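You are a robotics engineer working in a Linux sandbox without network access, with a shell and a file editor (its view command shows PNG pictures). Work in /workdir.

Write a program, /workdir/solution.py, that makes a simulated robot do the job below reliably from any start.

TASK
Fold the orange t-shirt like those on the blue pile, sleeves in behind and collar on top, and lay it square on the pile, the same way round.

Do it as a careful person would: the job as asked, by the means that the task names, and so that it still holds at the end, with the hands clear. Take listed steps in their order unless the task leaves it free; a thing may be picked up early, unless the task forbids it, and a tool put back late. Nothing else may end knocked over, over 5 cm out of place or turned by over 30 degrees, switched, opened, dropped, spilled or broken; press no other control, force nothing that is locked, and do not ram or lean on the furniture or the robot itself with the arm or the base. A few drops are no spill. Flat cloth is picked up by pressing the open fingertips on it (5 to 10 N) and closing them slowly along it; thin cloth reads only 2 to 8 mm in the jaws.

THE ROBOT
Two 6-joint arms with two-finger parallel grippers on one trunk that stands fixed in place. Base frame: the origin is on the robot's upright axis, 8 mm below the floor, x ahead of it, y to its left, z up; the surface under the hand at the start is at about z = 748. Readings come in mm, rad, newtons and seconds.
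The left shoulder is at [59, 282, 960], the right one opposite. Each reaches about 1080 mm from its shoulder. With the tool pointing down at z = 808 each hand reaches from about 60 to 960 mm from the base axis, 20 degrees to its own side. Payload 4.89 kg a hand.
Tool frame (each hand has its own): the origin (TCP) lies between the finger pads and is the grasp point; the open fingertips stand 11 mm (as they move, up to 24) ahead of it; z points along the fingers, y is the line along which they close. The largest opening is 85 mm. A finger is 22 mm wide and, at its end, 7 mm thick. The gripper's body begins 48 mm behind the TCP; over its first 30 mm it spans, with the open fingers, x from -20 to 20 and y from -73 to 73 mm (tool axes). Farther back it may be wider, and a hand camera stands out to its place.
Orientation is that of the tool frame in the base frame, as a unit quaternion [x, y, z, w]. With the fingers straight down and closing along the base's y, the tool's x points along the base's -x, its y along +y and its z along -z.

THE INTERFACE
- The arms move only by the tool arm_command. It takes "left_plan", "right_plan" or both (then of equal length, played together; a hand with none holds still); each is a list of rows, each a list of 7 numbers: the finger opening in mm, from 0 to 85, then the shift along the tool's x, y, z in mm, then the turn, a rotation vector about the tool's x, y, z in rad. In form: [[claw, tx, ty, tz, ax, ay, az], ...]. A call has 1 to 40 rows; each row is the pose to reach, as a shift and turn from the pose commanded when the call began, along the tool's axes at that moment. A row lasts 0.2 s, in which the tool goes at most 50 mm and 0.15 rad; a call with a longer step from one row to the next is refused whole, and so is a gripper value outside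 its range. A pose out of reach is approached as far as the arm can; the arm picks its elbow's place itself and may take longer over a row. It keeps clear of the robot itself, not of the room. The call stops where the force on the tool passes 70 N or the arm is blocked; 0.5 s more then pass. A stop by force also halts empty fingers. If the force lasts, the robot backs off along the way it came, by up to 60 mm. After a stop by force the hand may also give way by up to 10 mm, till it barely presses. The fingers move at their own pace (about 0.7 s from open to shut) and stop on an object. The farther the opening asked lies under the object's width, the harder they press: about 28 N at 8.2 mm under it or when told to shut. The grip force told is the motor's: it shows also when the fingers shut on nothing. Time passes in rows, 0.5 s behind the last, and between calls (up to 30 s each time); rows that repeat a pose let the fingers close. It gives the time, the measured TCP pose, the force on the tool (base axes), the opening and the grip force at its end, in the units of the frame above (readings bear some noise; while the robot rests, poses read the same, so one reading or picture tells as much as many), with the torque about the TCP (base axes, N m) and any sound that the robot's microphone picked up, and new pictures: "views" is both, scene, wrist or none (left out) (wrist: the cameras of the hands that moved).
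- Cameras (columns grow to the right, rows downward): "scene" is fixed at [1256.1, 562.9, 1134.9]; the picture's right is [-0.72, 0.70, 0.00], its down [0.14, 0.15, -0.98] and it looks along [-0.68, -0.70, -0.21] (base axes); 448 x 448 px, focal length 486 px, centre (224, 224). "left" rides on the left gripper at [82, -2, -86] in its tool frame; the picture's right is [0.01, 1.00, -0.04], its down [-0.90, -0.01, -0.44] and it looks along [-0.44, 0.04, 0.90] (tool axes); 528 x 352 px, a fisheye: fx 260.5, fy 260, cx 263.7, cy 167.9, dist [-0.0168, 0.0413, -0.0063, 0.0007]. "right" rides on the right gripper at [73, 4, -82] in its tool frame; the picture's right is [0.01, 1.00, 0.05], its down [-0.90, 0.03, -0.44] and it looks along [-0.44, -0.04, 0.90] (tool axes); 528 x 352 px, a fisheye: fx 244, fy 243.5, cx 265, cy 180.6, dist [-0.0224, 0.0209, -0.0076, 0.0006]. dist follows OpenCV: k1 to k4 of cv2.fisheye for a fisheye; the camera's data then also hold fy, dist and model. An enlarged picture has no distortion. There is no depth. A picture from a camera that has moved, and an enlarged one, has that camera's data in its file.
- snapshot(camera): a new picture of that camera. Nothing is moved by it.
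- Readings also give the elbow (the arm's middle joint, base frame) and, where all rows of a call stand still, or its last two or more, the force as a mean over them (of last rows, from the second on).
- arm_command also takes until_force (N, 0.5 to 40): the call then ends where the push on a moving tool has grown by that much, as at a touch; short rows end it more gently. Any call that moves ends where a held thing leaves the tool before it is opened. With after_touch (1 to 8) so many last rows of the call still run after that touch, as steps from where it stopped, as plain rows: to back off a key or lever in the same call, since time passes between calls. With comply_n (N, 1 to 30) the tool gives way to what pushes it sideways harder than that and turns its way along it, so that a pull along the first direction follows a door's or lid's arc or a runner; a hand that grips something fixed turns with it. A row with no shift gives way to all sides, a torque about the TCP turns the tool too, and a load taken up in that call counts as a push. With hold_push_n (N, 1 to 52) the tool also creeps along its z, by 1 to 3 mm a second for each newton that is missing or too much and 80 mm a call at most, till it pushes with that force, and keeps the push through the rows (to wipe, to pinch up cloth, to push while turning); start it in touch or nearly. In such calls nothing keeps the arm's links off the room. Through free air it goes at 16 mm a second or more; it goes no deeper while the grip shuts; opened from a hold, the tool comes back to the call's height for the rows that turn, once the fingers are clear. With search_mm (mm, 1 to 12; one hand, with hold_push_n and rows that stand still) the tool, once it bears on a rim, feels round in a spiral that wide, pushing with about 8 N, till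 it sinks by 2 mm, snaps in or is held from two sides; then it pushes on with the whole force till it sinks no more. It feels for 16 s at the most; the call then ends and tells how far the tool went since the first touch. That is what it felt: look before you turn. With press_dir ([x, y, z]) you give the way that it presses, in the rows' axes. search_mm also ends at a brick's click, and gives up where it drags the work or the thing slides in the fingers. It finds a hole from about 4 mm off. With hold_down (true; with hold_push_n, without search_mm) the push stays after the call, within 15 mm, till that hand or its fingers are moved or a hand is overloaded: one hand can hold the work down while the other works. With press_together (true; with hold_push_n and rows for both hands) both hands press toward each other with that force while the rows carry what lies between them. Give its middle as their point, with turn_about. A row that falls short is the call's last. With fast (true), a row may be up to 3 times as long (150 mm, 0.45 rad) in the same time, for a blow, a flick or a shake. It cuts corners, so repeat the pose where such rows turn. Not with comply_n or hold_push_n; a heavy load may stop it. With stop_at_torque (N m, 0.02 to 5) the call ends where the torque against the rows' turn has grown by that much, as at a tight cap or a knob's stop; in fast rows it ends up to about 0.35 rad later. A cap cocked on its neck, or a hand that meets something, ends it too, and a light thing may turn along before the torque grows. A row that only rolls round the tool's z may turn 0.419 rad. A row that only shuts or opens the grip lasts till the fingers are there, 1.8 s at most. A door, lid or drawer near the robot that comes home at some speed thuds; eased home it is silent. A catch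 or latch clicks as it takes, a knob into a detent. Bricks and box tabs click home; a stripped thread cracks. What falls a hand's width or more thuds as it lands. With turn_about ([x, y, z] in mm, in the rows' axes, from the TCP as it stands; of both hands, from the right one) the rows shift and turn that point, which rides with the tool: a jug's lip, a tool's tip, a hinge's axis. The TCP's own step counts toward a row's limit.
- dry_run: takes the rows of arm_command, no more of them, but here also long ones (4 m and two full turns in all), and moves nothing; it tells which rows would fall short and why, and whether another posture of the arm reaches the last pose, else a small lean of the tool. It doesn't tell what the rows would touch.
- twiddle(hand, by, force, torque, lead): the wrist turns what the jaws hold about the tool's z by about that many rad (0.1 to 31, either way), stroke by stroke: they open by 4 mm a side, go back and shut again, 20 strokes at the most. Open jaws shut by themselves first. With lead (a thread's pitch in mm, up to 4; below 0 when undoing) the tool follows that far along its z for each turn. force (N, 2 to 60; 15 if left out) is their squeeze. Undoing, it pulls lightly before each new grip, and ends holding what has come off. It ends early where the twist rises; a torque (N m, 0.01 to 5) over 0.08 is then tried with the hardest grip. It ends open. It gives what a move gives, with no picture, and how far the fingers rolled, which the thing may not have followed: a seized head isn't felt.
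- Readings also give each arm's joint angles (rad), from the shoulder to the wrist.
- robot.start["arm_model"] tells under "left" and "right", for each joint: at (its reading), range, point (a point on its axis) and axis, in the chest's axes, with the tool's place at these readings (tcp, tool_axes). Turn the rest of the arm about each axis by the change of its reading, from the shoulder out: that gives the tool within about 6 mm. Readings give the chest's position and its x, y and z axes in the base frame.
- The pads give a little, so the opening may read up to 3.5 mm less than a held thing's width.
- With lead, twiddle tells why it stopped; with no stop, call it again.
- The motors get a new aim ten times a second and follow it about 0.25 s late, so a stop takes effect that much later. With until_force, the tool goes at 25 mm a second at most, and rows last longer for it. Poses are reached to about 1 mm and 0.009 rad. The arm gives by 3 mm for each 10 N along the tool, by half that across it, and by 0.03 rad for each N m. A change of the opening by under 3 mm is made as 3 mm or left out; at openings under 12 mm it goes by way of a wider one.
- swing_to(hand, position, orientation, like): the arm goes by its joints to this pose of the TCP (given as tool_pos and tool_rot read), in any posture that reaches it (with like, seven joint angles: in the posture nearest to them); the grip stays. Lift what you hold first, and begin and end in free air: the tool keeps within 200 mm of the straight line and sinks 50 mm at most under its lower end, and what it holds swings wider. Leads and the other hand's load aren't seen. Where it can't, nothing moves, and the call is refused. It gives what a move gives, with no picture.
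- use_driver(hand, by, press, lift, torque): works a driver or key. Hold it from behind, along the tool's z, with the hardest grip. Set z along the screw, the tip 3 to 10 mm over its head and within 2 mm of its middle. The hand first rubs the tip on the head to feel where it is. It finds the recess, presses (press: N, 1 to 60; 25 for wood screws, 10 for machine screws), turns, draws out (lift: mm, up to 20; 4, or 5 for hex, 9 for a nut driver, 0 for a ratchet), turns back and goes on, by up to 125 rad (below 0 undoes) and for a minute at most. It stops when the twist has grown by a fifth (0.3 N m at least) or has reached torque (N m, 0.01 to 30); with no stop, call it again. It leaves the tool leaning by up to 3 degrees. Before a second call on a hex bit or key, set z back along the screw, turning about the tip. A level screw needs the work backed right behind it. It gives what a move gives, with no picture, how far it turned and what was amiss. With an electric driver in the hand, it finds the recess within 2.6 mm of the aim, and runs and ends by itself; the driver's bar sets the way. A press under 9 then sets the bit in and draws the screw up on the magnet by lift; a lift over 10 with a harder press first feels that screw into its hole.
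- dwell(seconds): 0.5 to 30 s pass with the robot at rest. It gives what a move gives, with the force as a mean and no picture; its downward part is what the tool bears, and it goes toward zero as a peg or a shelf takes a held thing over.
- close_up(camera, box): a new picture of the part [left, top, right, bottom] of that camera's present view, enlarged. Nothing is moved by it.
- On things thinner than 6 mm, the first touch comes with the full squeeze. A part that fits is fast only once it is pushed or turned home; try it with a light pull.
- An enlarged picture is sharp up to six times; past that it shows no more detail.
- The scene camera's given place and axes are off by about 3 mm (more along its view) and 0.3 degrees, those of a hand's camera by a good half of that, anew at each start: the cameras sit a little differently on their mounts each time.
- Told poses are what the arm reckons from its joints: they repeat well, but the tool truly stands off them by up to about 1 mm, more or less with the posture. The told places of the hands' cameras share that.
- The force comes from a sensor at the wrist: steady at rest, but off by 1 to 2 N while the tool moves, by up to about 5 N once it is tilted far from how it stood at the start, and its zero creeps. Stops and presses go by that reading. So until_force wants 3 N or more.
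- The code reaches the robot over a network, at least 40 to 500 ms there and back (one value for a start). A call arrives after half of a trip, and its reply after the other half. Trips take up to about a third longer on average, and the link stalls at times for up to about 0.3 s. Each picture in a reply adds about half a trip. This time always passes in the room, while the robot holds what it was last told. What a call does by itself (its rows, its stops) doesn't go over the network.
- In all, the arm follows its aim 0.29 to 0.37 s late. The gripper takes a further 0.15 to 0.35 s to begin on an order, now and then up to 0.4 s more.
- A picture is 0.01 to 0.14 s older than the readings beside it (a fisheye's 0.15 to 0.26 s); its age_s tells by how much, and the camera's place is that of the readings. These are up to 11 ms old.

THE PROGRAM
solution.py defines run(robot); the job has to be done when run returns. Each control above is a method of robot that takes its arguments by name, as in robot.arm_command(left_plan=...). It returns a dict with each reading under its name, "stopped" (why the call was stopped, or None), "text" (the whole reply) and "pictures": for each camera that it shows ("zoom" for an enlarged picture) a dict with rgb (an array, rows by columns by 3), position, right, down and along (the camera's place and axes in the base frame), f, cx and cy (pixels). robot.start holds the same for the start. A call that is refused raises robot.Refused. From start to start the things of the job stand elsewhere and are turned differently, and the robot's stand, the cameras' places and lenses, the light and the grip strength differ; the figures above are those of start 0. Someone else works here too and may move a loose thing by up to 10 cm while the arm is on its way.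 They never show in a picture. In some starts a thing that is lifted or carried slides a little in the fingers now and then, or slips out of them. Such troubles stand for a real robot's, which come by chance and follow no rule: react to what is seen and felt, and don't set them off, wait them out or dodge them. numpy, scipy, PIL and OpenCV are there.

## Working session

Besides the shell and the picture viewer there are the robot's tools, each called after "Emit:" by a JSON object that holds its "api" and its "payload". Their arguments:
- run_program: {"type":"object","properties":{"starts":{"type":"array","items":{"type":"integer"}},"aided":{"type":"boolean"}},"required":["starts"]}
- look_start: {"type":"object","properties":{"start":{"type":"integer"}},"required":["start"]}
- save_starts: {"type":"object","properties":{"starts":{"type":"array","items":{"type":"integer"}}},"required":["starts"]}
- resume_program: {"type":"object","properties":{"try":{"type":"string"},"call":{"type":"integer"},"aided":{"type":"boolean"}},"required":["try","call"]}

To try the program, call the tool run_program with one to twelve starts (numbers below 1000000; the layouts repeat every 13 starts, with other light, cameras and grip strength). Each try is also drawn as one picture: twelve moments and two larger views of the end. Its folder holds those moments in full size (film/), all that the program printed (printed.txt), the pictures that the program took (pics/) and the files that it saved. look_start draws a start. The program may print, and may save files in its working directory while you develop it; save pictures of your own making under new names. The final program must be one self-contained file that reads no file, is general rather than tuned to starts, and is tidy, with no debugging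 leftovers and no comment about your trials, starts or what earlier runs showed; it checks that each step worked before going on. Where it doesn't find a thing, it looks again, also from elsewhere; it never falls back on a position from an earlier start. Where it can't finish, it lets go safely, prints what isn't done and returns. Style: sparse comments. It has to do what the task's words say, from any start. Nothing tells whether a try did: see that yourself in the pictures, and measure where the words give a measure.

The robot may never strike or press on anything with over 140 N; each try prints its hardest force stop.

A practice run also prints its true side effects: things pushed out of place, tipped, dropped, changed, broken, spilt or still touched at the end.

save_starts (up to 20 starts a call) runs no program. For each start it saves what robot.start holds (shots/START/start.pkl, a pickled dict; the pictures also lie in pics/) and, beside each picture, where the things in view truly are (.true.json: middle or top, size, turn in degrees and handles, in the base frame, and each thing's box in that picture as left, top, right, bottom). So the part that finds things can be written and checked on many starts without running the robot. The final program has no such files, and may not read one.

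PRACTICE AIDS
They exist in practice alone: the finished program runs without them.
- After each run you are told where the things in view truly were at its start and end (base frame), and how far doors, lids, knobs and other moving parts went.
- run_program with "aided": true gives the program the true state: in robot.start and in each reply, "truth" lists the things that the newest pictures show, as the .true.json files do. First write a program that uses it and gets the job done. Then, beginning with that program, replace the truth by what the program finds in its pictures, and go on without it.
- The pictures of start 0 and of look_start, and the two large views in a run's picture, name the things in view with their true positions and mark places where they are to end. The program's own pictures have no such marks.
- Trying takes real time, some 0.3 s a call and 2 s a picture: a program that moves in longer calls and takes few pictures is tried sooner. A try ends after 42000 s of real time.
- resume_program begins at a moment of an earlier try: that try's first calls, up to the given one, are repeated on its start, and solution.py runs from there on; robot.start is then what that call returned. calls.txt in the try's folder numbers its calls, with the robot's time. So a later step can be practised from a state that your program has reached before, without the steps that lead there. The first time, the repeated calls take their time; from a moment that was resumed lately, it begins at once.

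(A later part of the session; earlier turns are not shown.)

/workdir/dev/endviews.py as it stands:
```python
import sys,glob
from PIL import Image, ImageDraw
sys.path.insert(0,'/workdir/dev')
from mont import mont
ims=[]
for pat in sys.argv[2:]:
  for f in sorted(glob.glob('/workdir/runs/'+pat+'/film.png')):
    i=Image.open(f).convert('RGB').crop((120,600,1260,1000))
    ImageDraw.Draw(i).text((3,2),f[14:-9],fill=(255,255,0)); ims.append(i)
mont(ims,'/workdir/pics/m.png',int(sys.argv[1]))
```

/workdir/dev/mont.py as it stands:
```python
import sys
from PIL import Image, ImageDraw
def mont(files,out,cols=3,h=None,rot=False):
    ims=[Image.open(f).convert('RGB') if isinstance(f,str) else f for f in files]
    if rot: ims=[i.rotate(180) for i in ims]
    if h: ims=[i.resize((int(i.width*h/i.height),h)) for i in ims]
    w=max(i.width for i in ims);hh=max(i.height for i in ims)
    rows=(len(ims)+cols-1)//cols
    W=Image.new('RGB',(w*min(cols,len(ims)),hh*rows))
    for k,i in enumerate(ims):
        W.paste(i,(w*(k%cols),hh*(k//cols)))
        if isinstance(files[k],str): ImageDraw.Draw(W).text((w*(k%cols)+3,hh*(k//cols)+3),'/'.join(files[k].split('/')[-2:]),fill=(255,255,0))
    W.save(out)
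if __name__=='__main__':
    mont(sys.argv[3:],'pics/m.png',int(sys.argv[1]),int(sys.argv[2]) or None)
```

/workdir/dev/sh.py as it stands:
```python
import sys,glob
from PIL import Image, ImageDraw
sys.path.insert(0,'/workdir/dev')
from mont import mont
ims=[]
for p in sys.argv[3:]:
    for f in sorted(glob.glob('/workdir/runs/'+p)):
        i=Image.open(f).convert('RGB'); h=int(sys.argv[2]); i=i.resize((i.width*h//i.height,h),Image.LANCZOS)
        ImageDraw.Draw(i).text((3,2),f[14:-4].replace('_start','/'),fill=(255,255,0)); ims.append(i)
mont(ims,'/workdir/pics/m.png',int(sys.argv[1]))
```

View /workdir/pics/m.png

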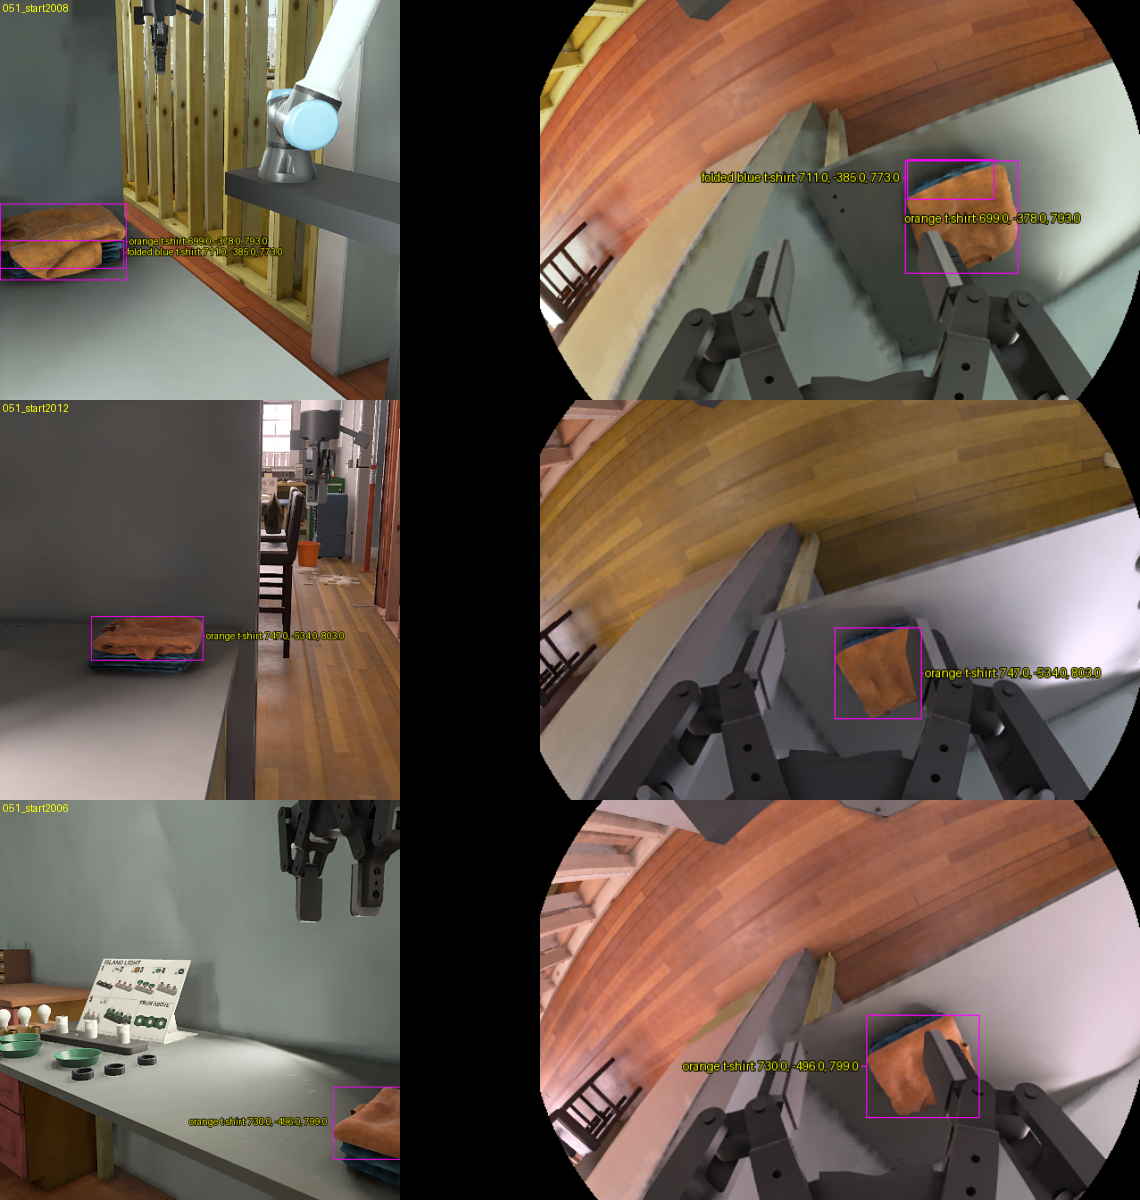

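```bash
cd /workdir
cat dev/looks.py; for r in runs/051*; do echo -n "$r: "; ls $r/look*.pkl | sed 's/.*look//; s/.pkl//' | tr '\n' ' '; echo; done
```

```text
# usage: looks.py cols px 'runpat' [first last]  -> pics/m.png  (each look: picture, outline, fit, truth, marks)
exec(open("/workdir/dev/lib.py").read())
import os
def get(f):
    L = pickle.load(open(f, "rb")); d = os.path.dirname(f)
    grid = Grid(L["low"], L["low"] + np.array(L["mask"].shape) - 0.5, 1.0)
    return L, Sight(grid, L["mask"]), [load(glob.glob(f"{d}/p{L['n'] - k:03d}_*")[0]) for k in (0, 1, 2)]
def tile(f, px, extra=None):
    L, s, ds = get(f)
    b = Bench(); b.origin, b.angle = ds[0]["origin"], ds[0]["angle"]
    c = (s.outline.max(0) + s.outline.min(0)) / 2; r = max(np.ptp(s.outline, axis=0).max() / 2 + 30, 170)
    g = Grid(c - r, c + r, 1.0)
    rgb, seen = b.from_above(ds[0]["pic"], g, 5.0)
    rgb = np.where(seen[..., None], rgb, b.from_above(ds[2]["pic"], g, 5.0)[0])
    items = [(s.outline[::2], (255, 0, 255), 1)]
    label = f"{f.split('/')[-2]} {L['n']} t={L['t']:.0f} A={s.area / 1000:.0f} c={c.round().astype(int).tolist()}"
    m = f.replace("look", "mark")
    if extra:
        it, tx = extra(L, s, f); items += it; label += "\n" + tx
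    elif os.path.exists(m):
        it, tx = pickle.load(open(m, "rb")); items += it; label += "\n" + tx
    if L["truth"] is not None: items.append((L["truth"], (0, 0, 255), 4, "HhSsN"))
    return draw(rgb, g, items, label, px)
if __name__ == "__main__":
    fs = []
    sl = slice(*[None if a == "-" else int(a) for a in sys.argv[4:6]]) if len(sys.argv) > 4 else slice(None)
    for pat in sys.argv[3].split(","):
        for d in sorted(glob.glob("/workdir/runs/" + pat), key=lambda d: int(d.split("start")[-1])):
            fs += sorted(glob.glob(d + "/look*.pkl"))[sl]
    mont([tile(f, int(sys.argv[2])) for f in fs], "/workdir/pics/m.png", int(sys.argv[1]))
runs/051_start2002: 012 016 020 024 028 032 036 040 046 051 
runs/051_start2003: 012 016 020 024 028 032 036 042 047 052 
runs/051_start2004: 012 016 020 024 028 032 036 040 046 051 
runs/051_start2005: 012 016 020 024 028 032 036 042 047 
runs/051_start2006: 012 016 020 024 028 032 036 042 047 052 
runs/051_start2007: 012 016 020 024 028 032 036 042 047 
runs/051_start2008: 012 016 020 024 028 032 036 040 046 051 056 
runs/051_start2009: 012 016 020 024 028 032 036 042 047 
runs/051_start2010: 012 016 020 024 028 032 036 042 047 
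runs/051_start2011: 012 016 020 024 028 032 036 040 044 050 055 060 
runs/051_start2012: 012 016 020 024 028 032 036 040 046 051 056 
runs/051_start2013: 012 016 020 024 028 032 038 043 
```

```bash
cd /workdir && python3 dev/looks.py 7 270 '051_start2008,051_start2013,051_start2012,051_start2006,051_start2004' -7 - && echo ok
```

```text
ok
```

View /workdir/pics/m.png

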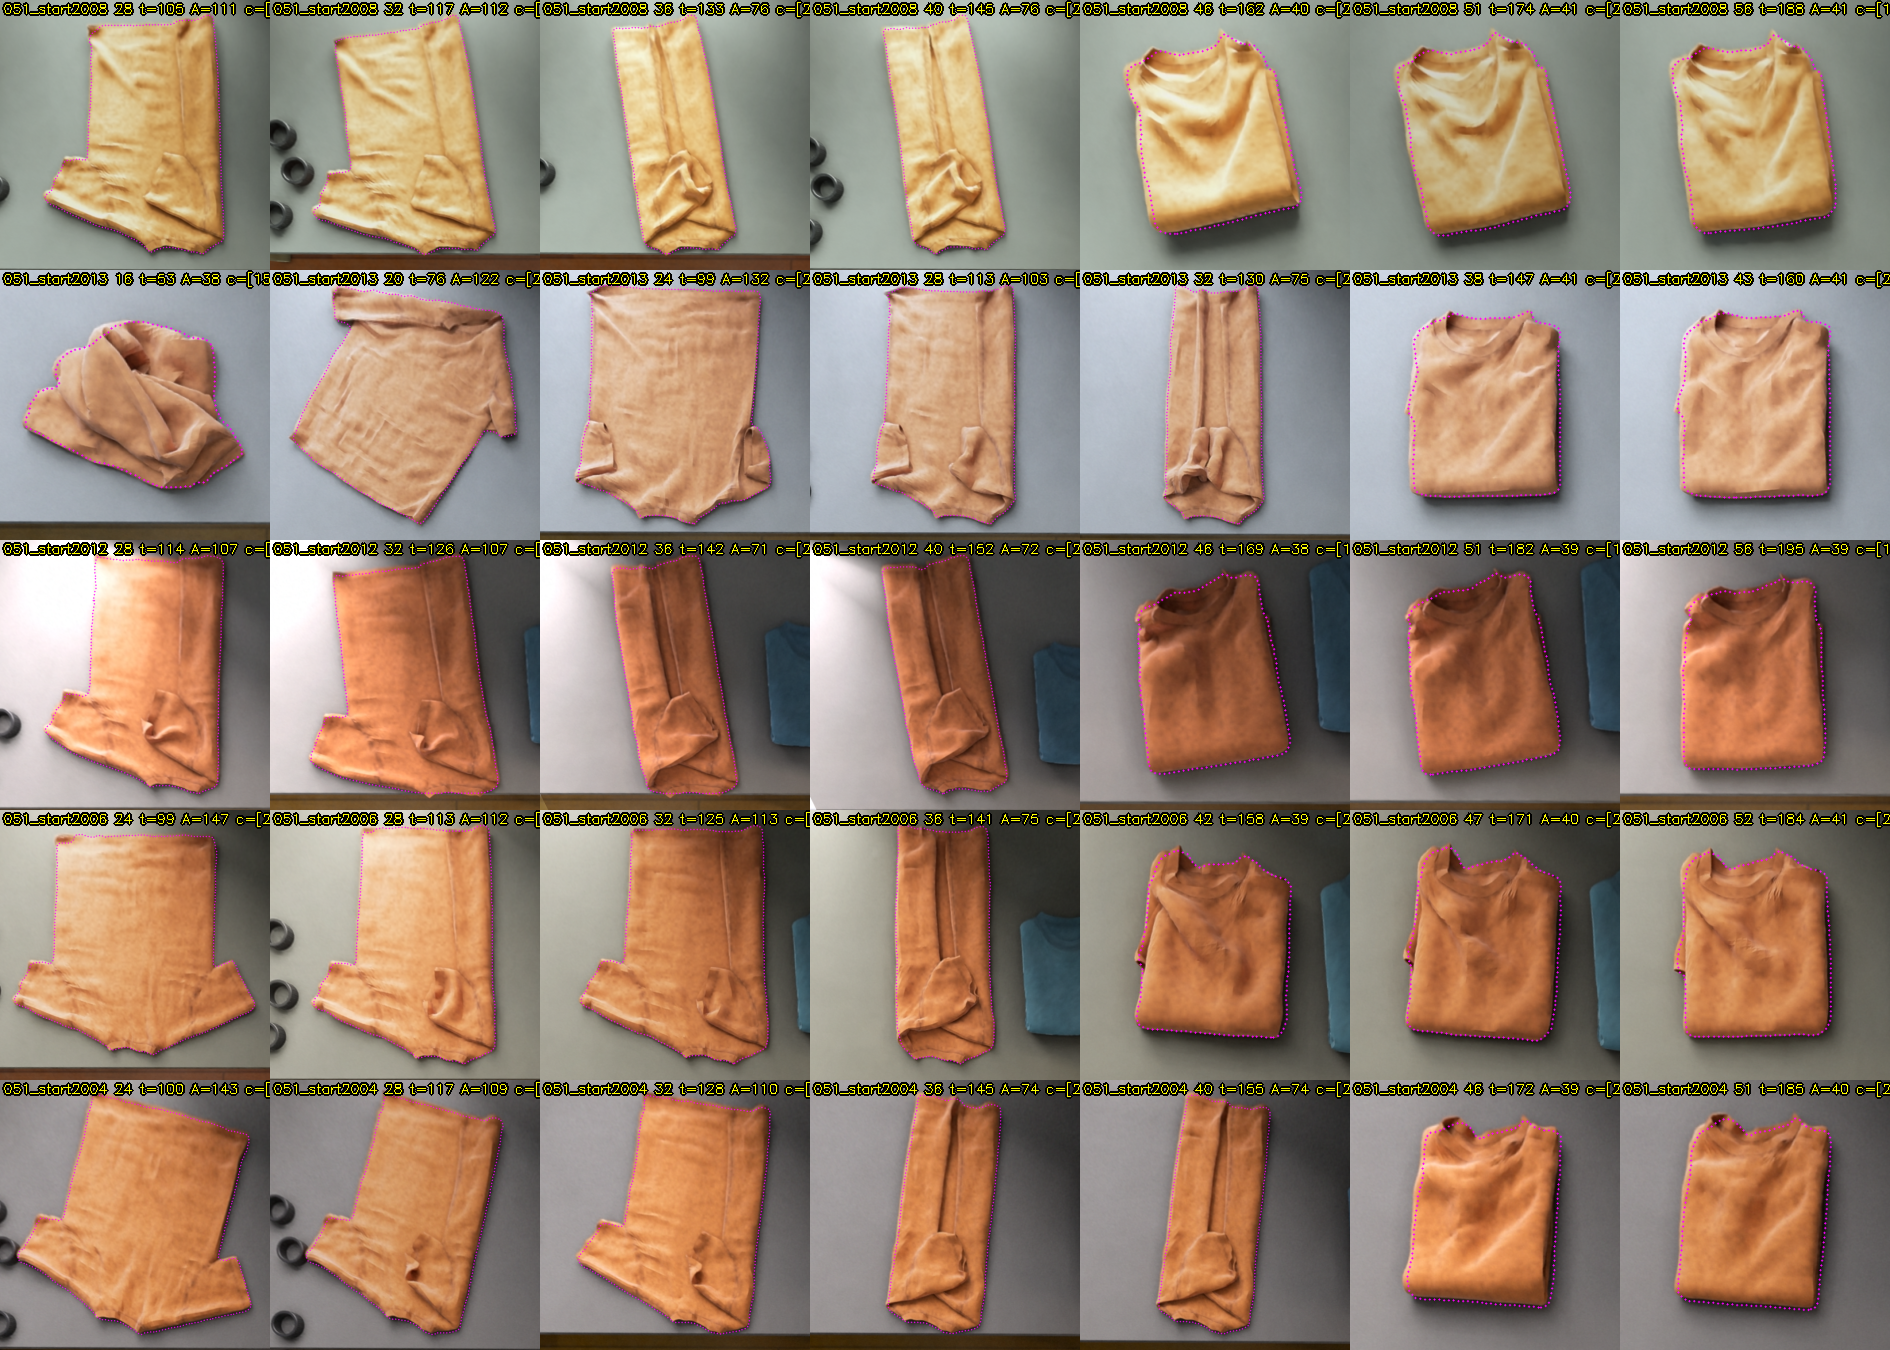

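```bash
cd /workdir && ls runs/050_start184 | grep -v "^p0\|look\|mark" | tr '\n' ' '; cat dev/hooks.py 2>/dev/null | head -120; cat mk.sh; cat dev/sleeves.py; cat dev/t10.py dev/t9.py dev/p.py
```

```text
bench.pkl calls.txt film film.png fin050.png final.png k_0309_top_left.png k_0309_top_right.png k_0309_top_scene.png k_0356_packet_scene.png k_0408_end_scene.png log.txt pics printed.txt solution.py 

# ---- dev hooks
import pickle, time
_T0 = time.time()
_N = [0]; _L = [0]
_pic = Eyes.picture
def _picture(self, hand, wide=None, points=None):
    keep = {}
    class R:
        def __getattr__(s, name):
            def f(**k):
                keep["r"] = getattr(robot, name)(**k)
                return keep["r"]
            return f
    robot, self.robot = self.robot, R()
    try:
        pic = _pic(self, hand, wide, points)
    finally:
        self.robot = robot
    _N[0] += 1
    tr = keep["r"].get("truth")
    tr = (tr["things"] if isinstance(tr, dict) else tr) if tr else []
    self.truth = next((o for o in tr if o["name"].startswith("orange")), getattr(self, "truth", None))
    pickle.dump({"pic": pic, "truth": tr, "origin": self.bench.origin, "angle": self.bench.angle}, open(f"p{_N[0]:03d}_{hand}{'' if wide is None else '_z'}.pkl", "wb"))
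    return pic
Eyes.picture = _picture
_LOG = open("log.txt", "w")
def dbg(*a):
    print(*a, file=_LOG, flush=True)
_send = Arms.send
def _send2(self, rows, options):
    try:
        why = _send(self, rows, options)
        if why and "as much as was asked" not in why: dbg("   SETBACK", why[:120])
        return why
    finally:
        r = self.reply
        if 'out of reach' in r['text']: dbg('   SHORT', [l[:200] for l in r['text'].split('\n') if 'out of reach' in l])
        dbg(f"   t={r['t']} real={time.time()-_T0:.0f} n={len(rows)}", *[f"{h[0]}: {self.now(h).tip.round(1).tolist()} y={self.now(h).yaw:.2f} ln={self.now(h).lean.round(2).tolist()} e={norm(self.sent[h][0]-self.measured(h)[0]):.1f} F={r[h+'_ft_force']} o={r[h+'_opening']}" for h in HANDS],
            [l[:100] for l in r["text"].split("\n") if "sound" in l or "heard" in l] or "")
Arms.send = _send2
def save_img(name, im):
    cv2.imwrite(name + ".png", np.ascontiguousarray(np.clip(im, 0, 255).astype(np.uint8)[::-1, ::-1, ::-1]))
def save_map(eyes, name="map"):
    b = eyes.bench
    pics, shirt = eyes.scan()
    im = np.mean([b.from_above(p, b.grid, 0.0)[0] * (0.5 + 0.5 * b.from_above(p, b.grid, 0.0)[1][..., None]) for p in pics], 0)
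    for m, c in ((shirt, (255, 0, 255)), (b.clutter, (255, 0, 0)), (b.pile.inside(b.grid.points) > 0, (255, 255, 0)), (b.grid.points[..., 0] > 0, (0, 255, 0)), (norm(b.grid.points - b.pile.place([90, 0])) < 12, (255, 255, 0))):
        im[m & ~ndimage.binary_erosion(m)] = c
    save_img(name, im)
def guarded(f):
    def run(robot):
        import traceback
        try:
            f(robot)
        except Exception as e:
            dbg(traceback.format_exc())
            tb = traceback.extract_tb(e.__traceback__)
            print("EXC", type(e).__name__, str(e)[:100], [f"{t.name}:{t.lineno}" for t in tb[1:]])
    return run
_look = Eyes.look
def _look2(self, *a):
    s = _look(self, *a); _L[0] = _N[0]
    tr = getattr(self, "truth", None)
    t = self.bench.local(np.array(tr["own_corners"] + [tr["neck"]], float)) if tr else None
    pickle.dump({"low": s.grid.low, "mask": s.mask, "n": _N[0], "truth": t, "open": tr and tr["lies_open"], "t": self.arms.reply["t"], "clutter": self.bench.clutter, "lane": self.bench.lane, "top": tr and tr["top_z"] - self.bench.origin[2]}, open(f"look{_N[0]:03d}.pkl", "wb"))
    dbg("LOOK", _N[0], "area", s.area, "open", tr and tr["lies_open"], "top", tr and round(tr["top_z"] - self.bench.origin[2]), "lane", self.bench.lane, None if t is None else t.round().astype(int).tolist())
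    return s
Eyes.look = _look2
def save_bench(eyes):
    bench = eyes.bench
    pickle.dump(dict(origin=bench.origin, angle=bench.angle, end=bench.end, clutter=bench.clutter, pile=tuple(bench.pile), posts={h: tuple(a) for h, a in eyes.posts.items()}), open("bench.pkl", "wb"))
    dbg("BENCH", bench.origin.round(1), bench.angle, bench.pile)
def restore(eyes, run):
    d = pickle.load(open(f"/workdir/runs/{run}/bench.pkl", "rb")); b = eyes.bench
    b.origin, b.angle, b.end, b.clutter, b.pile = d["origin"], d["angle"], d["pile"][0][1] - 243, d["clutter"], Oblong(*d["pile"])
    eyes.posts = {h: Aim(*a) for h, a in d["posts"].items()}
    b.map_obstacles(); save_bench(eyes)
def peek(hands, tag, cams=("scene", "right")):
    for c in cams:
        r = hands.arms.robot.snapshot(camera=c)
        cv2.imwrite(f"k_{int(hands.arms.reply['t']):04d}_{tag}_{c}.png", np.ascontiguousarray(r["pictures"][c]["rgb"][..., ::-1]))
    tr = r.get("truth")
    tr = (tr["things"] if isinstance(tr, dict) else tr) if tr else []
    dbg("PEEK", tag, [(o["name"][:8], hands.bench.local(np.array(o["centre"], float)).round().astype(int).tolist(), o.get("top_z") if o["name"].startswith("or") else "") for o in tr if "shirt" in o["name"]])

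def mark(text, *items):
    dbg("MARK", text.strip())
    f = f"mark{_L[0]:03d}.pkl"
    import os
    old = pickle.load(open(f, "rb")) if os.path.exists(f) else ([], "")
    pickle.dump((old[0] + [(np.array(p), c, r) for p, c, r in items], old[1] + text + ("" if text.endswith("\n") else " ")), open(f, "wb"))
def final(job, sight):
    pile = job.bench.pile; p = pile.own(sight.outline); ob = sight.oblong(pile.angle)
    im = sight.views[0][0].copy(); m = pile.inside(sight.grid.points) > 0; im[m & ~ndimage.binary_erosion(m)] = (0, 255, 255)
    first = False
    h = job.eyes.pile_hand(); g = Grid(pile.middle - 160, pile.middle + 160, 0.8); z = job.eyes.picture(h, job.eyes.picture(h), xyz(g.points[::399, ::399].reshape(-1, 2), pile.height))
    im = job.bench.from_above(z, g, pile.height + 15)[0]; m = pile.inside(g.points) > 0; im[m & ~ndimage.binary_erosion(m)] = (0, 255, 255); tr = getattr(job.eyes, "truth", None)
    save_img(f"fin{_N[0]:03d}", im); save_img("final", im); peek(job.hands, "end", ("scene",))
    t = f"FINAL far/left {(p.max(0) - pile.size / 2).round()} near/right {(-p.min(0) - pile.size / 2).round()} size {ob.size.round()} turn {np.degrees(wrap(ob.angle - pile.angle)):.0f}"
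    t += f" top {tr['top_z'] - job.bench.origin[2] - pile.height:.0f}" if tr else ""
    dbg(t); first or print(t)
_survey = Job.survey
def _survey2(self):
    _survey(self); save_bench(self.eyes)
Job.survey = _survey2
PEEKS = False
_jaws = Hands.jaws
def _jaws2(self, hands, opening):
    if PEEKS and opening > 0: peek(self, "held", tuple(hands))
    _jaws(self, hands, opening)
    if PEEKS and opening > 0: peek(self, "open", tuple(hands))
Hands.jaws = _jaws2
CAP = 1150
_put_down = Hands.put_down
def _put_down2(self):
    _put_down(self)
    if self.arms.reply["t"] > CAP: raise RuntimeError("dev time cap")
Hands.put_down = _put_down2
#!/bin/bash
# usage: mk.sh dev/tX.py  -> solution.py with dev hooks
cd /workdir
cat src/*.py dev/hooks.py "$@" > solution.py
echo -e "\nrun = guarded(run)" >> solution.py
python3 -m py_compile solution.py && rm -rf __pycache__ && wc -l solution.py
exec(open('/workdir/dev/lib.py').read())
I=lambda x:np.round(x).astype(int).tolist()
for d in [d for p in sys.argv[1].split(',') for d in sorted(glob.glob('/workdir/runs/'+p))]:
    L=open(d+'/log.txt').read().split('\n'); b,_=setup(d.split('/')[-1])
    ks=[i for i,l in enumerate(L) if l.startswith('MARK half')][:1]
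    for k in ks:
        def K(l):
            K=load(f"{d}/look{int(l.split()[1]):03d}.pkl"); return K,Sight(Grid(K["low"], K["low"] + np.array(K["mask"].shape) - 0.5, 1.0), K["mask"])
        A,s=K([l for l in L[:k] if l.startswith('LOOK')][-1]); f=s.spine(88,[1,-1]); t=f.own(A['truth'][2:4,:2])*[1,-1]
        js=[i for i in range(k) if L[i].startswith('MARK side')]; top=''
        if js:
            m=load(f"{d}/mark{int([l for l in L[:js[-1]] if l.startswith('LOOK')][-1].split()[1]):03d}.pkl")[0][-1][0]; top='R' if m[1,1]>m[0,1] else 'L'
        nx=[l for l in L[k:] if l.startswith('LOOK')]
        if not nx: continue
        B,s=K(nx[0]); pk=s.oblong(b.pile.angle); t2=pk.own(B['truth'][2:4,:2]); t3=None
        for x in sorted(glob.glob(d+'/p[0-9]*.pkl'))[B['n']:]:
            o=[o for o in load(x)['truth'] if o['name'][0]=='o']
            if o and b.pile.inside(b.local(np.array(o[0]['centre'],float))[:2])>30: t3=I(b.pile.own(b.local(np.array(o[0]['own_corners'],float))[2:4,:2])[:,1]); break
        drag=norm(A['truth'][:2,:2].mean(0)-B['truth'][:2,:2].mean(0))
        print(d[-3:],'top',top,'R',I(t[0]),I(t2[0]),t3 and t3[0],'  L',I(t[1]),I(t2[1]),t3 and t3[1],'drag',I(drag))

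def run(robot):
    job = Job(robot); restore(job.eyes, RUN); job.eyes.blue = -0.2; job.half = job.bench.pile.size[1] / 2 - 1
    job.eyes.look_at_pile = lambda: 0
    _s = Arms.send
    def send(self, *a):
        r = _s(self, *a); O.append(min(self.opening(h) for h in HANDS)); return r
    Arms.send = send
    try: job.put_on_pile()
    finally: print([o for o in O if o < 20])
    sight, _ = job.eyes.look_on_pile(); final(job, sight); print(sight.flaws(job.bench.pile))
O = []

def run(robot):
    job = Job(robot); restore(job.eyes, RUN); job.half = job.bench.pile.size[1] / 2 - 2
    job.step, job.sides, job.shakes = getattr(job, STEP), SIDES, 2
    for _ in range(12):
        job.step()
        if job.step is None or job.step.__name__ == STOP: break
    job.hands.pat(b.pile, [(a, s * 45 * (-1) ** k, 12) for k, a in enumerate((-75, -37, 0, 37)) for s in (1, -1)], b.pile.height)
    sight, _ = job.eyes.look_on_pile(); final(job, sight); os.rename("final.png", "final5.png")
    job.hands.pat(b.pile, [(a, s * 34 * (-1) ** k, 8) for k, a in enumerate((-56, -18, 18, 56)) for s in (1, -1)], b.pile.height)
    sight, _ = job.eyes.look_on_pile(); final(job, sight); os.rename("final.png", "final6.png")
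RUN, PIC, TOP = "044_start1005", "p048_right", 787.5
```

```bash
cd /workdir && cat src/c_arms.py
```

```text
Aim = namedtuple("Aim", "tip yaw claw lean dip", defaults=(None,) * 5)
LEANS = np.array(list(itertools.product((-0.2, 0, 0.14, 0.27, 0.39, 0.5, 0.6, 0.7, 0.9, 1.15),
                                        (-0.45, -0.2, 0, 0.2, 0.45))))
PINCH_LEANS = np.array(list(itertools.product(np.linspace(-0.72, 0.72, 13), (-0.07, 0, 0.07, 0.14))))


class Arms:
    """Moves the fingertips in the bench's frame and picks leans that keep the arms clear.

    A leg maps a hand to its Aim; it may also give "step" (mm a row) or "rows" (at least so many).
    An Aim with a dip is a pinch: its jaws roll only as far as that lean, which lowers the outer finger.
    """

    def __init__(self, robot, bench):
        self.robot, self.bench, self.reply = robot, bench, robot.start
        self.claw = {h: float(np.clip(self.opening(h), 0, 85)) for h in HANDS}
        self.sent = {h: self.measured(h) for h in HANDS}
        self.bias, self.margin, self.knocks = dict.fromkeys(HANDS, 0.0), -5.0, 0

    def opening(self, hand):
        return self.reply[hand + "_opening"]

    def holds(self, hand):
        return self.claw[hand] == 0 and self.opening(hand) > 1.0

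    def measured(self, hand):
        return np.array(self.reply[hand + "_tool_pos"], float), Rot.from_quat(self.reply[hand + "_tool_rot"])

    def now(self, hand):
        tcp, rot = self.sent[hand]
        axes = rot.as_matrix()
        lean = unit(axes[:2, 2]) * np.arccos(np.clip(-axes[2, 2], -1, 1))
        tip = tcp - tip_to_tcp(axes) - self.bias[hand] * UP
        ahead = heading(hand, tip)
        yaw = ahead + wrap(-(orient(ahead, lean).inv() * rot).as_rotvec()[2])
        return Aim(self.bench.local(tip), yaw - self.bench.angle, self.claw[hand], turned(lean, -self.bench.angle))

    def pose(self, hand, tip, yaw, lean):
        rot = orient(yaw + self.bench.angle, turned(np.asarray(lean, float), self.bench.angle))
        return self.bench.world(tip) + self.bias[hand] * UP + tip_to_tcp(rot.as_matrix()), rot

    def ahead(self, hand, p):
        return heading(hand, self.bench.world(xyz(p, 0.0))) - self.bench.angle

    def spare(self, hand, p):
        """How much farther than p the hand could reach on the bench."""
        return 1045.0 - norm((self.bench.world(xyz(p, 0.0)) - BASE[hand])[..., :2])

    def shape(self, hand, tip, yaw, lean):
        tcp, rot = self.pose(hand, tip, yaw, lean)
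        balls, excess = arm_shape(hand, tcp, rot.as_matrix())
        balls = self.bench.local(balls)
        return balls, excess + self.bench.intrusion(balls[..., 1:, :], RADII[1:])

    def postures(self, hand, aim):
        """The leans that serve the aim, each with the arm's balls, its fault and its effort."""
        effort = 0.0
        if aim.lean is not None:
            lean = np.array([aim.lean], float)
        elif aim.dip is None:
            lean = turned(LEANS, self.ahead(hand, aim.tip))
        else:
            roll = aim.dip @ left_of(towards(aim.yaw))
            lean = turned(PINCH_LEANS * [1, np.copysign(1, roll)] + [0, roll], aim.yaw)
            effort = 60 * PINCH_LEANS[:, 1] ** 2
        return lean, *self.shape(hand, aim.tip, aim.yaw, lean), effort + norm(lean) ** 2 * (1.0 if aim.tip[2] < 70 else 0.3)

    def cost(self, hand, aim):
        _, _, fault, effort = self.postures(hand, aim)
        return (2.0 * fault + effort).min()

    def waypoints(self, legs, at):
        points = []
        for leg in legs:
            goal = {}
            for h in HANDS:
                aim = leg.get(h, Aim())
                goal[h] = Aim(*(a if b is None else b for a, b in zip(at[h][:3], aim)), *aim[3:])
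            apart = np.linspace(*(aims["left"].tip - aims["right"].tip for aims in (at, goal)), 20)
            count = int(np.ceil(max(1, norm(apart[-1] - apart[0]) / max(45, 0.8 * norm(apart).min()),
                                    *(norm(goal[h].tip - at[h].tip) / 135 for h in HANDS),
                                    *(abs(goal[h].yaw - at[h].yaw) / 0.7 for h in HANDS))))
            for k in np.arange(1, count + 1) / count:
                points.append({**leg, **{h: Aim(at[h].tip + k * (goal[h].tip - at[h].tip),
                                                at[h].yaw + k * (goal[h].yaw - at[h].yaw), goal[h].claw,
                                                goal[h].lean if k == 1 else None, goal[h].dip) for h in HANDS}})
            at = points[-1]
        return points

    def plan(self, legs, start=None):
        """The waypoints with their leans, the worst fault (mm) that remains on the way, and its cost."""
        start = start or {h: self.now(h) for h in HANDS}
        points = self.waypoints(legs, start)
        before, leans = start, [[np.array([start[h].lean], float) for h in HANDS]]
        total, steps, faults = np.zeros((1, 1)), [], []
        for point in points:
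            options, balls, excess, effort, change = [], [], [], [], []
            for h, earlier in zip(HANDS, leans[-1]):
                lean, shape, fault, strain = self.postures(h, point[h])
                way = norm(point[h].tip - before[h].tip) + 0.3 * norm(point[OTHER[h]].tip - before[OTHER[h]].tip)
                options.append(lean)
                balls.append(shape.reshape(-1, 3).astype(np.float32))
                excess.append(fault)
                effort.append(strain)
                change.append(norm(earlier[:, None] - lean) ** 2 * 150 / (way + 3))
            overlap = self.margin - self.gaps(*balls)
            fault = excess[0][:, None] + excess[1] + np.maximum(overlap, 0)
            first = total[:, None, :] + change[0][:, :, None]
            second = first.min(0)[:, :, None] + change[1][None]
            total = second.min(1) + effort[0][:, None] + effort[1] + 2.0 * fault + 0.015 * np.maximum(overlap + 20, 0)
            steps.append((first.argmin(0), second.argmin(1)))
            faults.append(fault)
            leans.append(options)
            before = point
        i, j = np.unravel_index(total.argmin(), total.shape)
        worst = 0.0
        for point, options, fault, (first, second) in list(zip(points, leans[1:], faults, steps))[::-1]:
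            worst = max(worst, fault[i, j])
            for h, lean in zip(HANDS, (options[0][i], options[1][j])):
                point[h] = point[h]._replace(lean=lean)
            j = second[i, j]
            i = first[i, j]
        return [start] + points, worst, total.min()

    @staticmethod
    def gaps(a, b):
        """The least room between the arms, for each posture of the one and of the other."""
        n = len(RADII)
        apart = np.sqrt(np.maximum((a * a).sum(1)[:, None] + (b * b).sum(1) - 2 * a @ b.T, 0))
        gap = (apart.reshape(len(a), -1, n) - BERTHS).min(2)
        return (gap.reshape(-1, n, gap.shape[1]) - BERTHS[:, None]).min(1)

    def easiest(self, ways):
        """Of several lists of legs, the one that suits the arms best, or None if none is clear."""
        scored = [(cost, legs) for legs in ways for _, fault, cost in [self.plan(legs)] if fault < 6]
        return min(scored, key=lambda item: item[0])[1] if scored else None

    def rest(self, hand):
        """A place where an idle hand is out of the other's way."""
        for x, y in ((420, 470), (420, 400), (420, 330), (480, 280)):
            tip = xyz(self.bench.local(np.array([x, y * SIDE[hand], 0.0])), 330.0)
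            if self.shape(hand, tip, self.ahead(hand, tip), [0.0, 0.0])[1] == 0:
                break
        return Aim(tip, self.ahead(hand, tip))

    def rows(self, points, step):
        rows = []
        for index, (a, b) in enumerate(zip(points, points[1:])):
            gap = min(self.gaps(*(self.shape(h, e[h].tip, e[h].yaw, e[h].lean)[0] for h in HANDS)).min() for e in (a, b))
            count, ways = b.get("rows", 1), []
            for h in HANDS:
                (p, r), (q, s) = (self.pose(h, e[h].tip, e[h].yaw, e[h].lean) for e in (a, b))
                ways.append(norm(q - p))
                count = max(count, norm(b[h].tip - a[h].tip) / b.get("step", step), (r.inv() * s).magnitude() / 0.135)
            # A row is cut short where one arm steps into the room that the other is just leaving.
            count = max(count, max(ways) / 46.5, min(ways) / max(gap - self.margin, 12))
            count = int(np.ceil(count - 1e-6))
            for k in np.arange(1, count + 1) / count:
                poses = {h: self.pose(h, *(a[h][i] + k * (b[h][i] - a[h][i]) for i in (0, 1, 3))) for h in HANDS}
                rows.append({"after": index, **{h: (*poses[h], b[h].claw) for h in HANDS}})
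        return rows

    def move(self, *legs, then=(), step=45.0, tolerance=12.0, **options):
        """Goes along the legs, leaning so that those of then can follow. False if a touch or a lost grip ends it."""
        points, fault, _ = self.plan([*legs, *({**leg, "later": True} for leg in then)])
        if fault > tolerance:
            raise Setback(f"the arms have no clear way, by {fault:.0f} mm")
        rows = self.rows([point for point in points if "later" not in point], step)
        for _ in range(len(rows) // 40 + 5):
            holding = [h for h in HANDS if self.holds(h)]
            why = self.send(rows[:40], options)
            played = np.argmin([sum(norm(row[h][0] - self.sent[h][0]) for h in HANDS) for row in rows[:40]]) if why else 40
            rows = rows[played:]
            if not rows:
                return True
            if not why or ("left the tool" in why and all(self.holds(h) for h in holding)):
                continue
            if "left the tool" in why or "as much as was asked" in why:
                return False
            if "out of reach" not in why:
                self.back_off(points[rows[0]["after"]::-1])
            break
        raise Setback(why)

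    def back_off(self, points):
        """After a knock, goes back by the waypoints that were passed."""
        self.knocks += 1
        points = [{h: point[h]._replace(claw=self.claw[h]) for h in HANDS} for point in points]
        self.send(self.rows([{h: self.now(h) for h in HANDS}, *points], 30.0)[:40], {})

    def send(self, rows, options):
        """Plays the rows and tells what stopped them, if anything."""
        plans = {}
        for h in HANDS:
            origin, back = self.sent[h][0], self.sent[h][1].inv()
            plan = np.array([[c, *back.apply(p - origin), *(back * r).as_rotvec()] for p, r, c in (row[h] for row in rows)])
            if np.abs(plan - [self.claw[h], 0, 0, 0, 0, 0, 0]).max() > 1e-3 or (h == "right" and not plans):
                plans[h + "_plan"] = plan.tolist()
        self.reply = self.robot.arm_command(**plans, **options)
        why, text = self.reply["stopped"], self.reply["text"]
        if not why and "out of reach" in text and max(norm(rows[-1][h][0] - self.measured(h)[0]) for h in HANDS) > 7:
            why = "a pose is out of reach"
        if why and "the other arm" in text:
            self.margin += 7.0
        for h in HANDS:
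            (p, r, claw), (q, s) = rows[-1][h], self.measured(h)
            if why:
                self.sent[h] = (q, s)
                shut = 0 in (self.claw[h], *(row[h][2] for row in rows)) and self.opening(h) < 14
                self.claw[h] = 0.0 if shut else float(np.clip(self.opening(h), 0, 85))
            else:
                pull = 0.5 if h + "_plan" in plans and self.bench.local(q)[2] > 60 and not self.holds(h) else 0.0
                self.sent[h] = (p + pull * (q - p), r * Rot.from_rotvec(pull * (r.inv() * s).as_rotvec()))
                self.claw[h] = claw
        return why
```

```bash
cd /workdir && python3 dev/sleeves.py '050*' && python3 dev/sh.py 4 448 '050*/k_*top_scene.png' && echo ok
```

```text
001 top R R [-98, 54] [7, -89] -93   L [-119, -55] [11, -44] -43 drag 194
180 top L R [-97, 44] [14, -12] -15   L [-97, 50] [-7, 36] 91 drag 151
184 top L R [-119, 35] [7, 43] 41   L [-98, -38] [-1, 62] 81 drag 180
185 top R R [-106, 37] [23, -80] -88   L [-99, -53] [30, -51] -53 drag 167
186 top L R [-92, 37] [9, 18] 28   L [-101, -34] [2, 77] 94 drag 162
187 top L R [-101, 52] [9, -23] -24   L [-81, 50] [-1, 47] 53 drag 149
188 top L R [-80, 12] [42, 27] 27   L [-107, -44] [-14, 86] 93 drag 157
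189 top R R [-102, 64] [32, 56] 52   L [-99, -23] [34, -37] -44 drag 177
190 top R R [-117, 48] [32, -45] -53   L [-106, -26] [29, -41] -47 drag 150
191 top L R [-112, 60] [9, 40] 70   L [-103, -23] [10, 48] 60 drag 218
194 top L R [-95, -1] [22, 28] 27   L [-127, -69] [-53, -24] -26 drag 220
196 top L R [-84, 16] [39, 30] 30   L [-106, -60] [-15, 66] 85 drag 253
ok
```

View /workdir/pics/m.png

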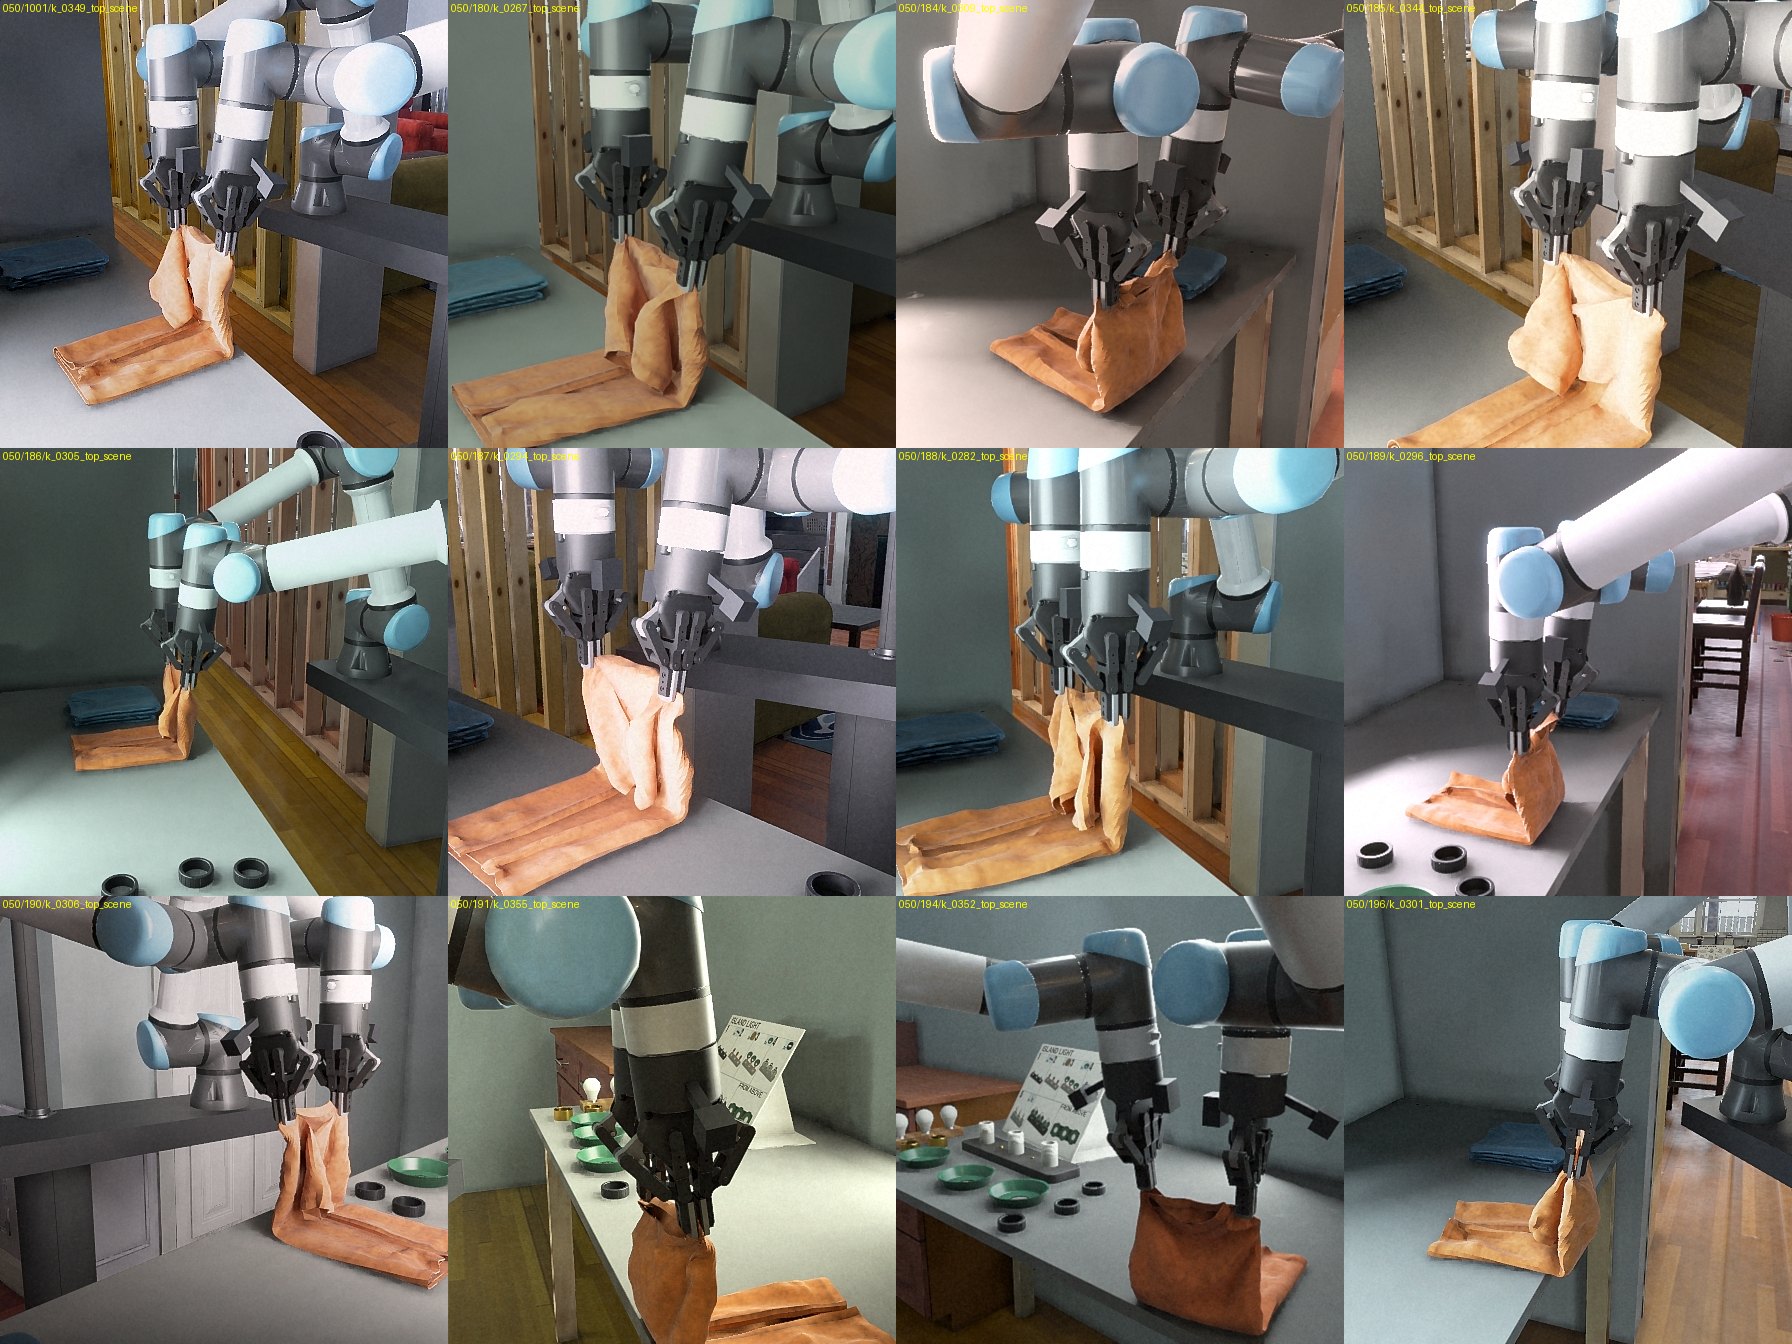

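```bash
cd /workdir && python3 dev/sleeves.py '036*,037*,041*,043*,049*' 2>&1 | sort -k3,3 -s | cut -c1-110
```

```text
117 top L R [-108, 49] [12, 46] 67   L [-132, 2] [-6, -6] 10 drag 226
119 top L R [-118, 15] [5, 19] 25   L [-99, -44] [-37, 42] 71 drag 197
121 top L R [-98, 58] [30, 31] 46   L [-100, -11] [-1, 93] 101 drag 161
122 top L R [-107, 49] [19, 52] 50   L [-109, -53] [5, 32] 35 drag 168
123 top L R [-73, -85] [42, -62] -65   L [-125, -35] [-36, 50] 53 drag 142
126 top L R [-110, 25] [14, 35] 47   L [-120, -53] [-51, 61] 69 drag 219
127 top L R [-110, 28] [9, 43] 50   L [-115, -53] [-49, 23] 32 drag 239
128 top L R [-94, 46] [23, 36] 43   L [-137, 8] [16, 90] 100 drag 162
118 top L R [-73, -19] [45, -52] -77   L [-124, -22] [-33, 62] 69 drag 228
130 top L R [-108, 28] [23, 29] 30   L [-83, 17] [-43, 82] 97 drag 250
131 top L R [-78, 0] [10, -56] -78   L [-111, -21] [-15, 81] 93 drag 259
132 top L R [-107, 40] [10, 35] 49   L [-97, -48] [12, 34] 51 drag 201
134 top L R [-108, 46] [21, 40] -6   L [-100, -41] [14, 35] 19 drag 166
136 top L R [-90, 25] [8, -23] -22   L [-105, -32] [-42, 86] 100 drag 168
139 top L R [-117, 65] [16, 70] 39   L [-117, -27] [-18, 60] 70 drag 239
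140 top L R [-111, 13] [7, 25] 34   L [-133, -93] [-33, -17] -18 drag 209
144 top L R [-97, -27] [54, -62] -60   L [-116, -27] [-4, 74] 81 drag 247
145 top L R [-72, -14] [12, -52] -57   L [-107, 6] [1, 46] 56 drag 205
147 top L R [-102, 19] [33, 42] 41   L [-133, -65] [-48, 30] 34 drag 156
148 top L R [-102, -19] [-3, -67] -73   L [-94, -4] [6, 90] 105 drag 165
149 top L R [-94, 22] [18, 23] 18   L [-107, -25] [0, 86] 92 drag 147
152 top L R [-106, 34] [10, 22] 40   L [-81, 27] [41, 15] 142 drag 239
153 top L R [-84, 12] [19, 27] 40   L [-90, 30] [-23, 36] 122 drag 217
154 top L R [-93, 29] [-12, -66] -75   L [-81, 33] [13, 35] 47 drag 149
157 top L R [-97, 29] [26, 31] 37   L [-112, -50] [-41, 13] 9 drag 228
160 top L R [-100, 41] [23, 35] 38   L [-105, -44] [3, 36] 35 drag 184
161 top L R [-82, 5] [19, -84] -95   L [-125, -18] [-16, 88] 94 drag 196
162 top L R [-92, 48] [31, 56] 44   L [-109, -24] [-4, 58] 73 drag 150
165 top L R [-122, 80] [12, 69] 69   L [-105, -25] [-1, 78] 83 drag 207
166 top L R [-105, 8] [28, 16] 8   L [-106, -41] [3, 68] 73 drag 206
167 top L R [-99, 21] [22, -38] -53   L [-85, 55] [-5, -7] -15 drag 180
169 top L R [-112, 32] [19, 47] 37   L [-113, -72] [11, -54] -67 drag 283
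170 top L R [-113, 26] [15, 37] 32   L [-102, -62] [1, 53] 70 drag 269
171 top L R [-116, 8] [39, 24] None   L [-106, -12] [12, 52] None drag 171
173 top L R [-89, 11] [15, -76] None   L [-91, -29] [-19, 91] None drag 162
175 top L R [-97, 32] [21, 35] None   L [-114, -17] [3, 65] None drag 130
178 top L R [-113, 30] [-2, 29] None   L [-95, 23] [5, 59] None drag 226
180 top L R [-91, 37] [42, 27] None   L [-81, 50] [52, 29] None drag 163
183 top L R [-104, 34] [24, 37] None   L [-104, -46] [28, 17] None drag 234
124 top R R [-126, 9] [16, 33] 29   L [-101, -18] [-20, 65] 65 drag 160
125 top R R [-108, 39] [-120, 37] None   L [-113, -23] [-113, -25] None drag 17
129 top R R [-113, 51] [-14, -65] -75   L [-125, 4] [2, -11] -3 drag 157
125 top R R [-108, 61] [16, 52] 49   L [-99, -19] [22, -28] -34 drag 157
137 top R R [-103, 76] [-38, -39] -43   L [-105, 7] [21, -19] -21 drag 157
142 top R R [-99, 43] [30, 53] 49   L [-114, -31] [10, -16] -14 drag 173
143 top R R [-101, 24] [-18, -88] -92   L [-84, 33] [13, 1] 9 drag 187
146 top R R [-111, 69] [4, 8] 14   L [-87, 3] [29, -41] -40 drag 167
155 top R R [-120, 49] [12, -37] -34   L [-116, -33] [13, -41] -39 drag 162
159 top R R [-114, 59] [23, 55] 51   L [-98, -27] [34, -39] -43 drag 175
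163 top R R [-104, 58] [16, 46] 38   L [-83, -29] [32, -44] -52 drag 159
164 top R R [-114, 52] [-1, -72] -80   L [-89, 27] [24, 2] 9 drag 159
168 top R R [-110, 42] [27, 39] 34   L [-105, -33] [20, -37] -38 drag 169
001 top R R [-113, 44] [6, -82] None   L [-106, -27] [24, -18] None drag 196
004 top R R [-99, 59] [31, -29] None   L [-90, -21] [30, -48] None drag 160
009 top R R [-116, 77] [-17, -46] None   L [-96, 15] [23, 64] None drag 142
172 top R R [-98, 52] [33, 33] None   L [-102, -26] [24, -38] None drag 161
174 top R R [-109, 56] [-14, -92] None   L [-83, -23] [-13, 82] None drag 181
176 top R R [-106, 59] [-2, -73] None   L [-82, -6] [30, 72] None drag 160
```

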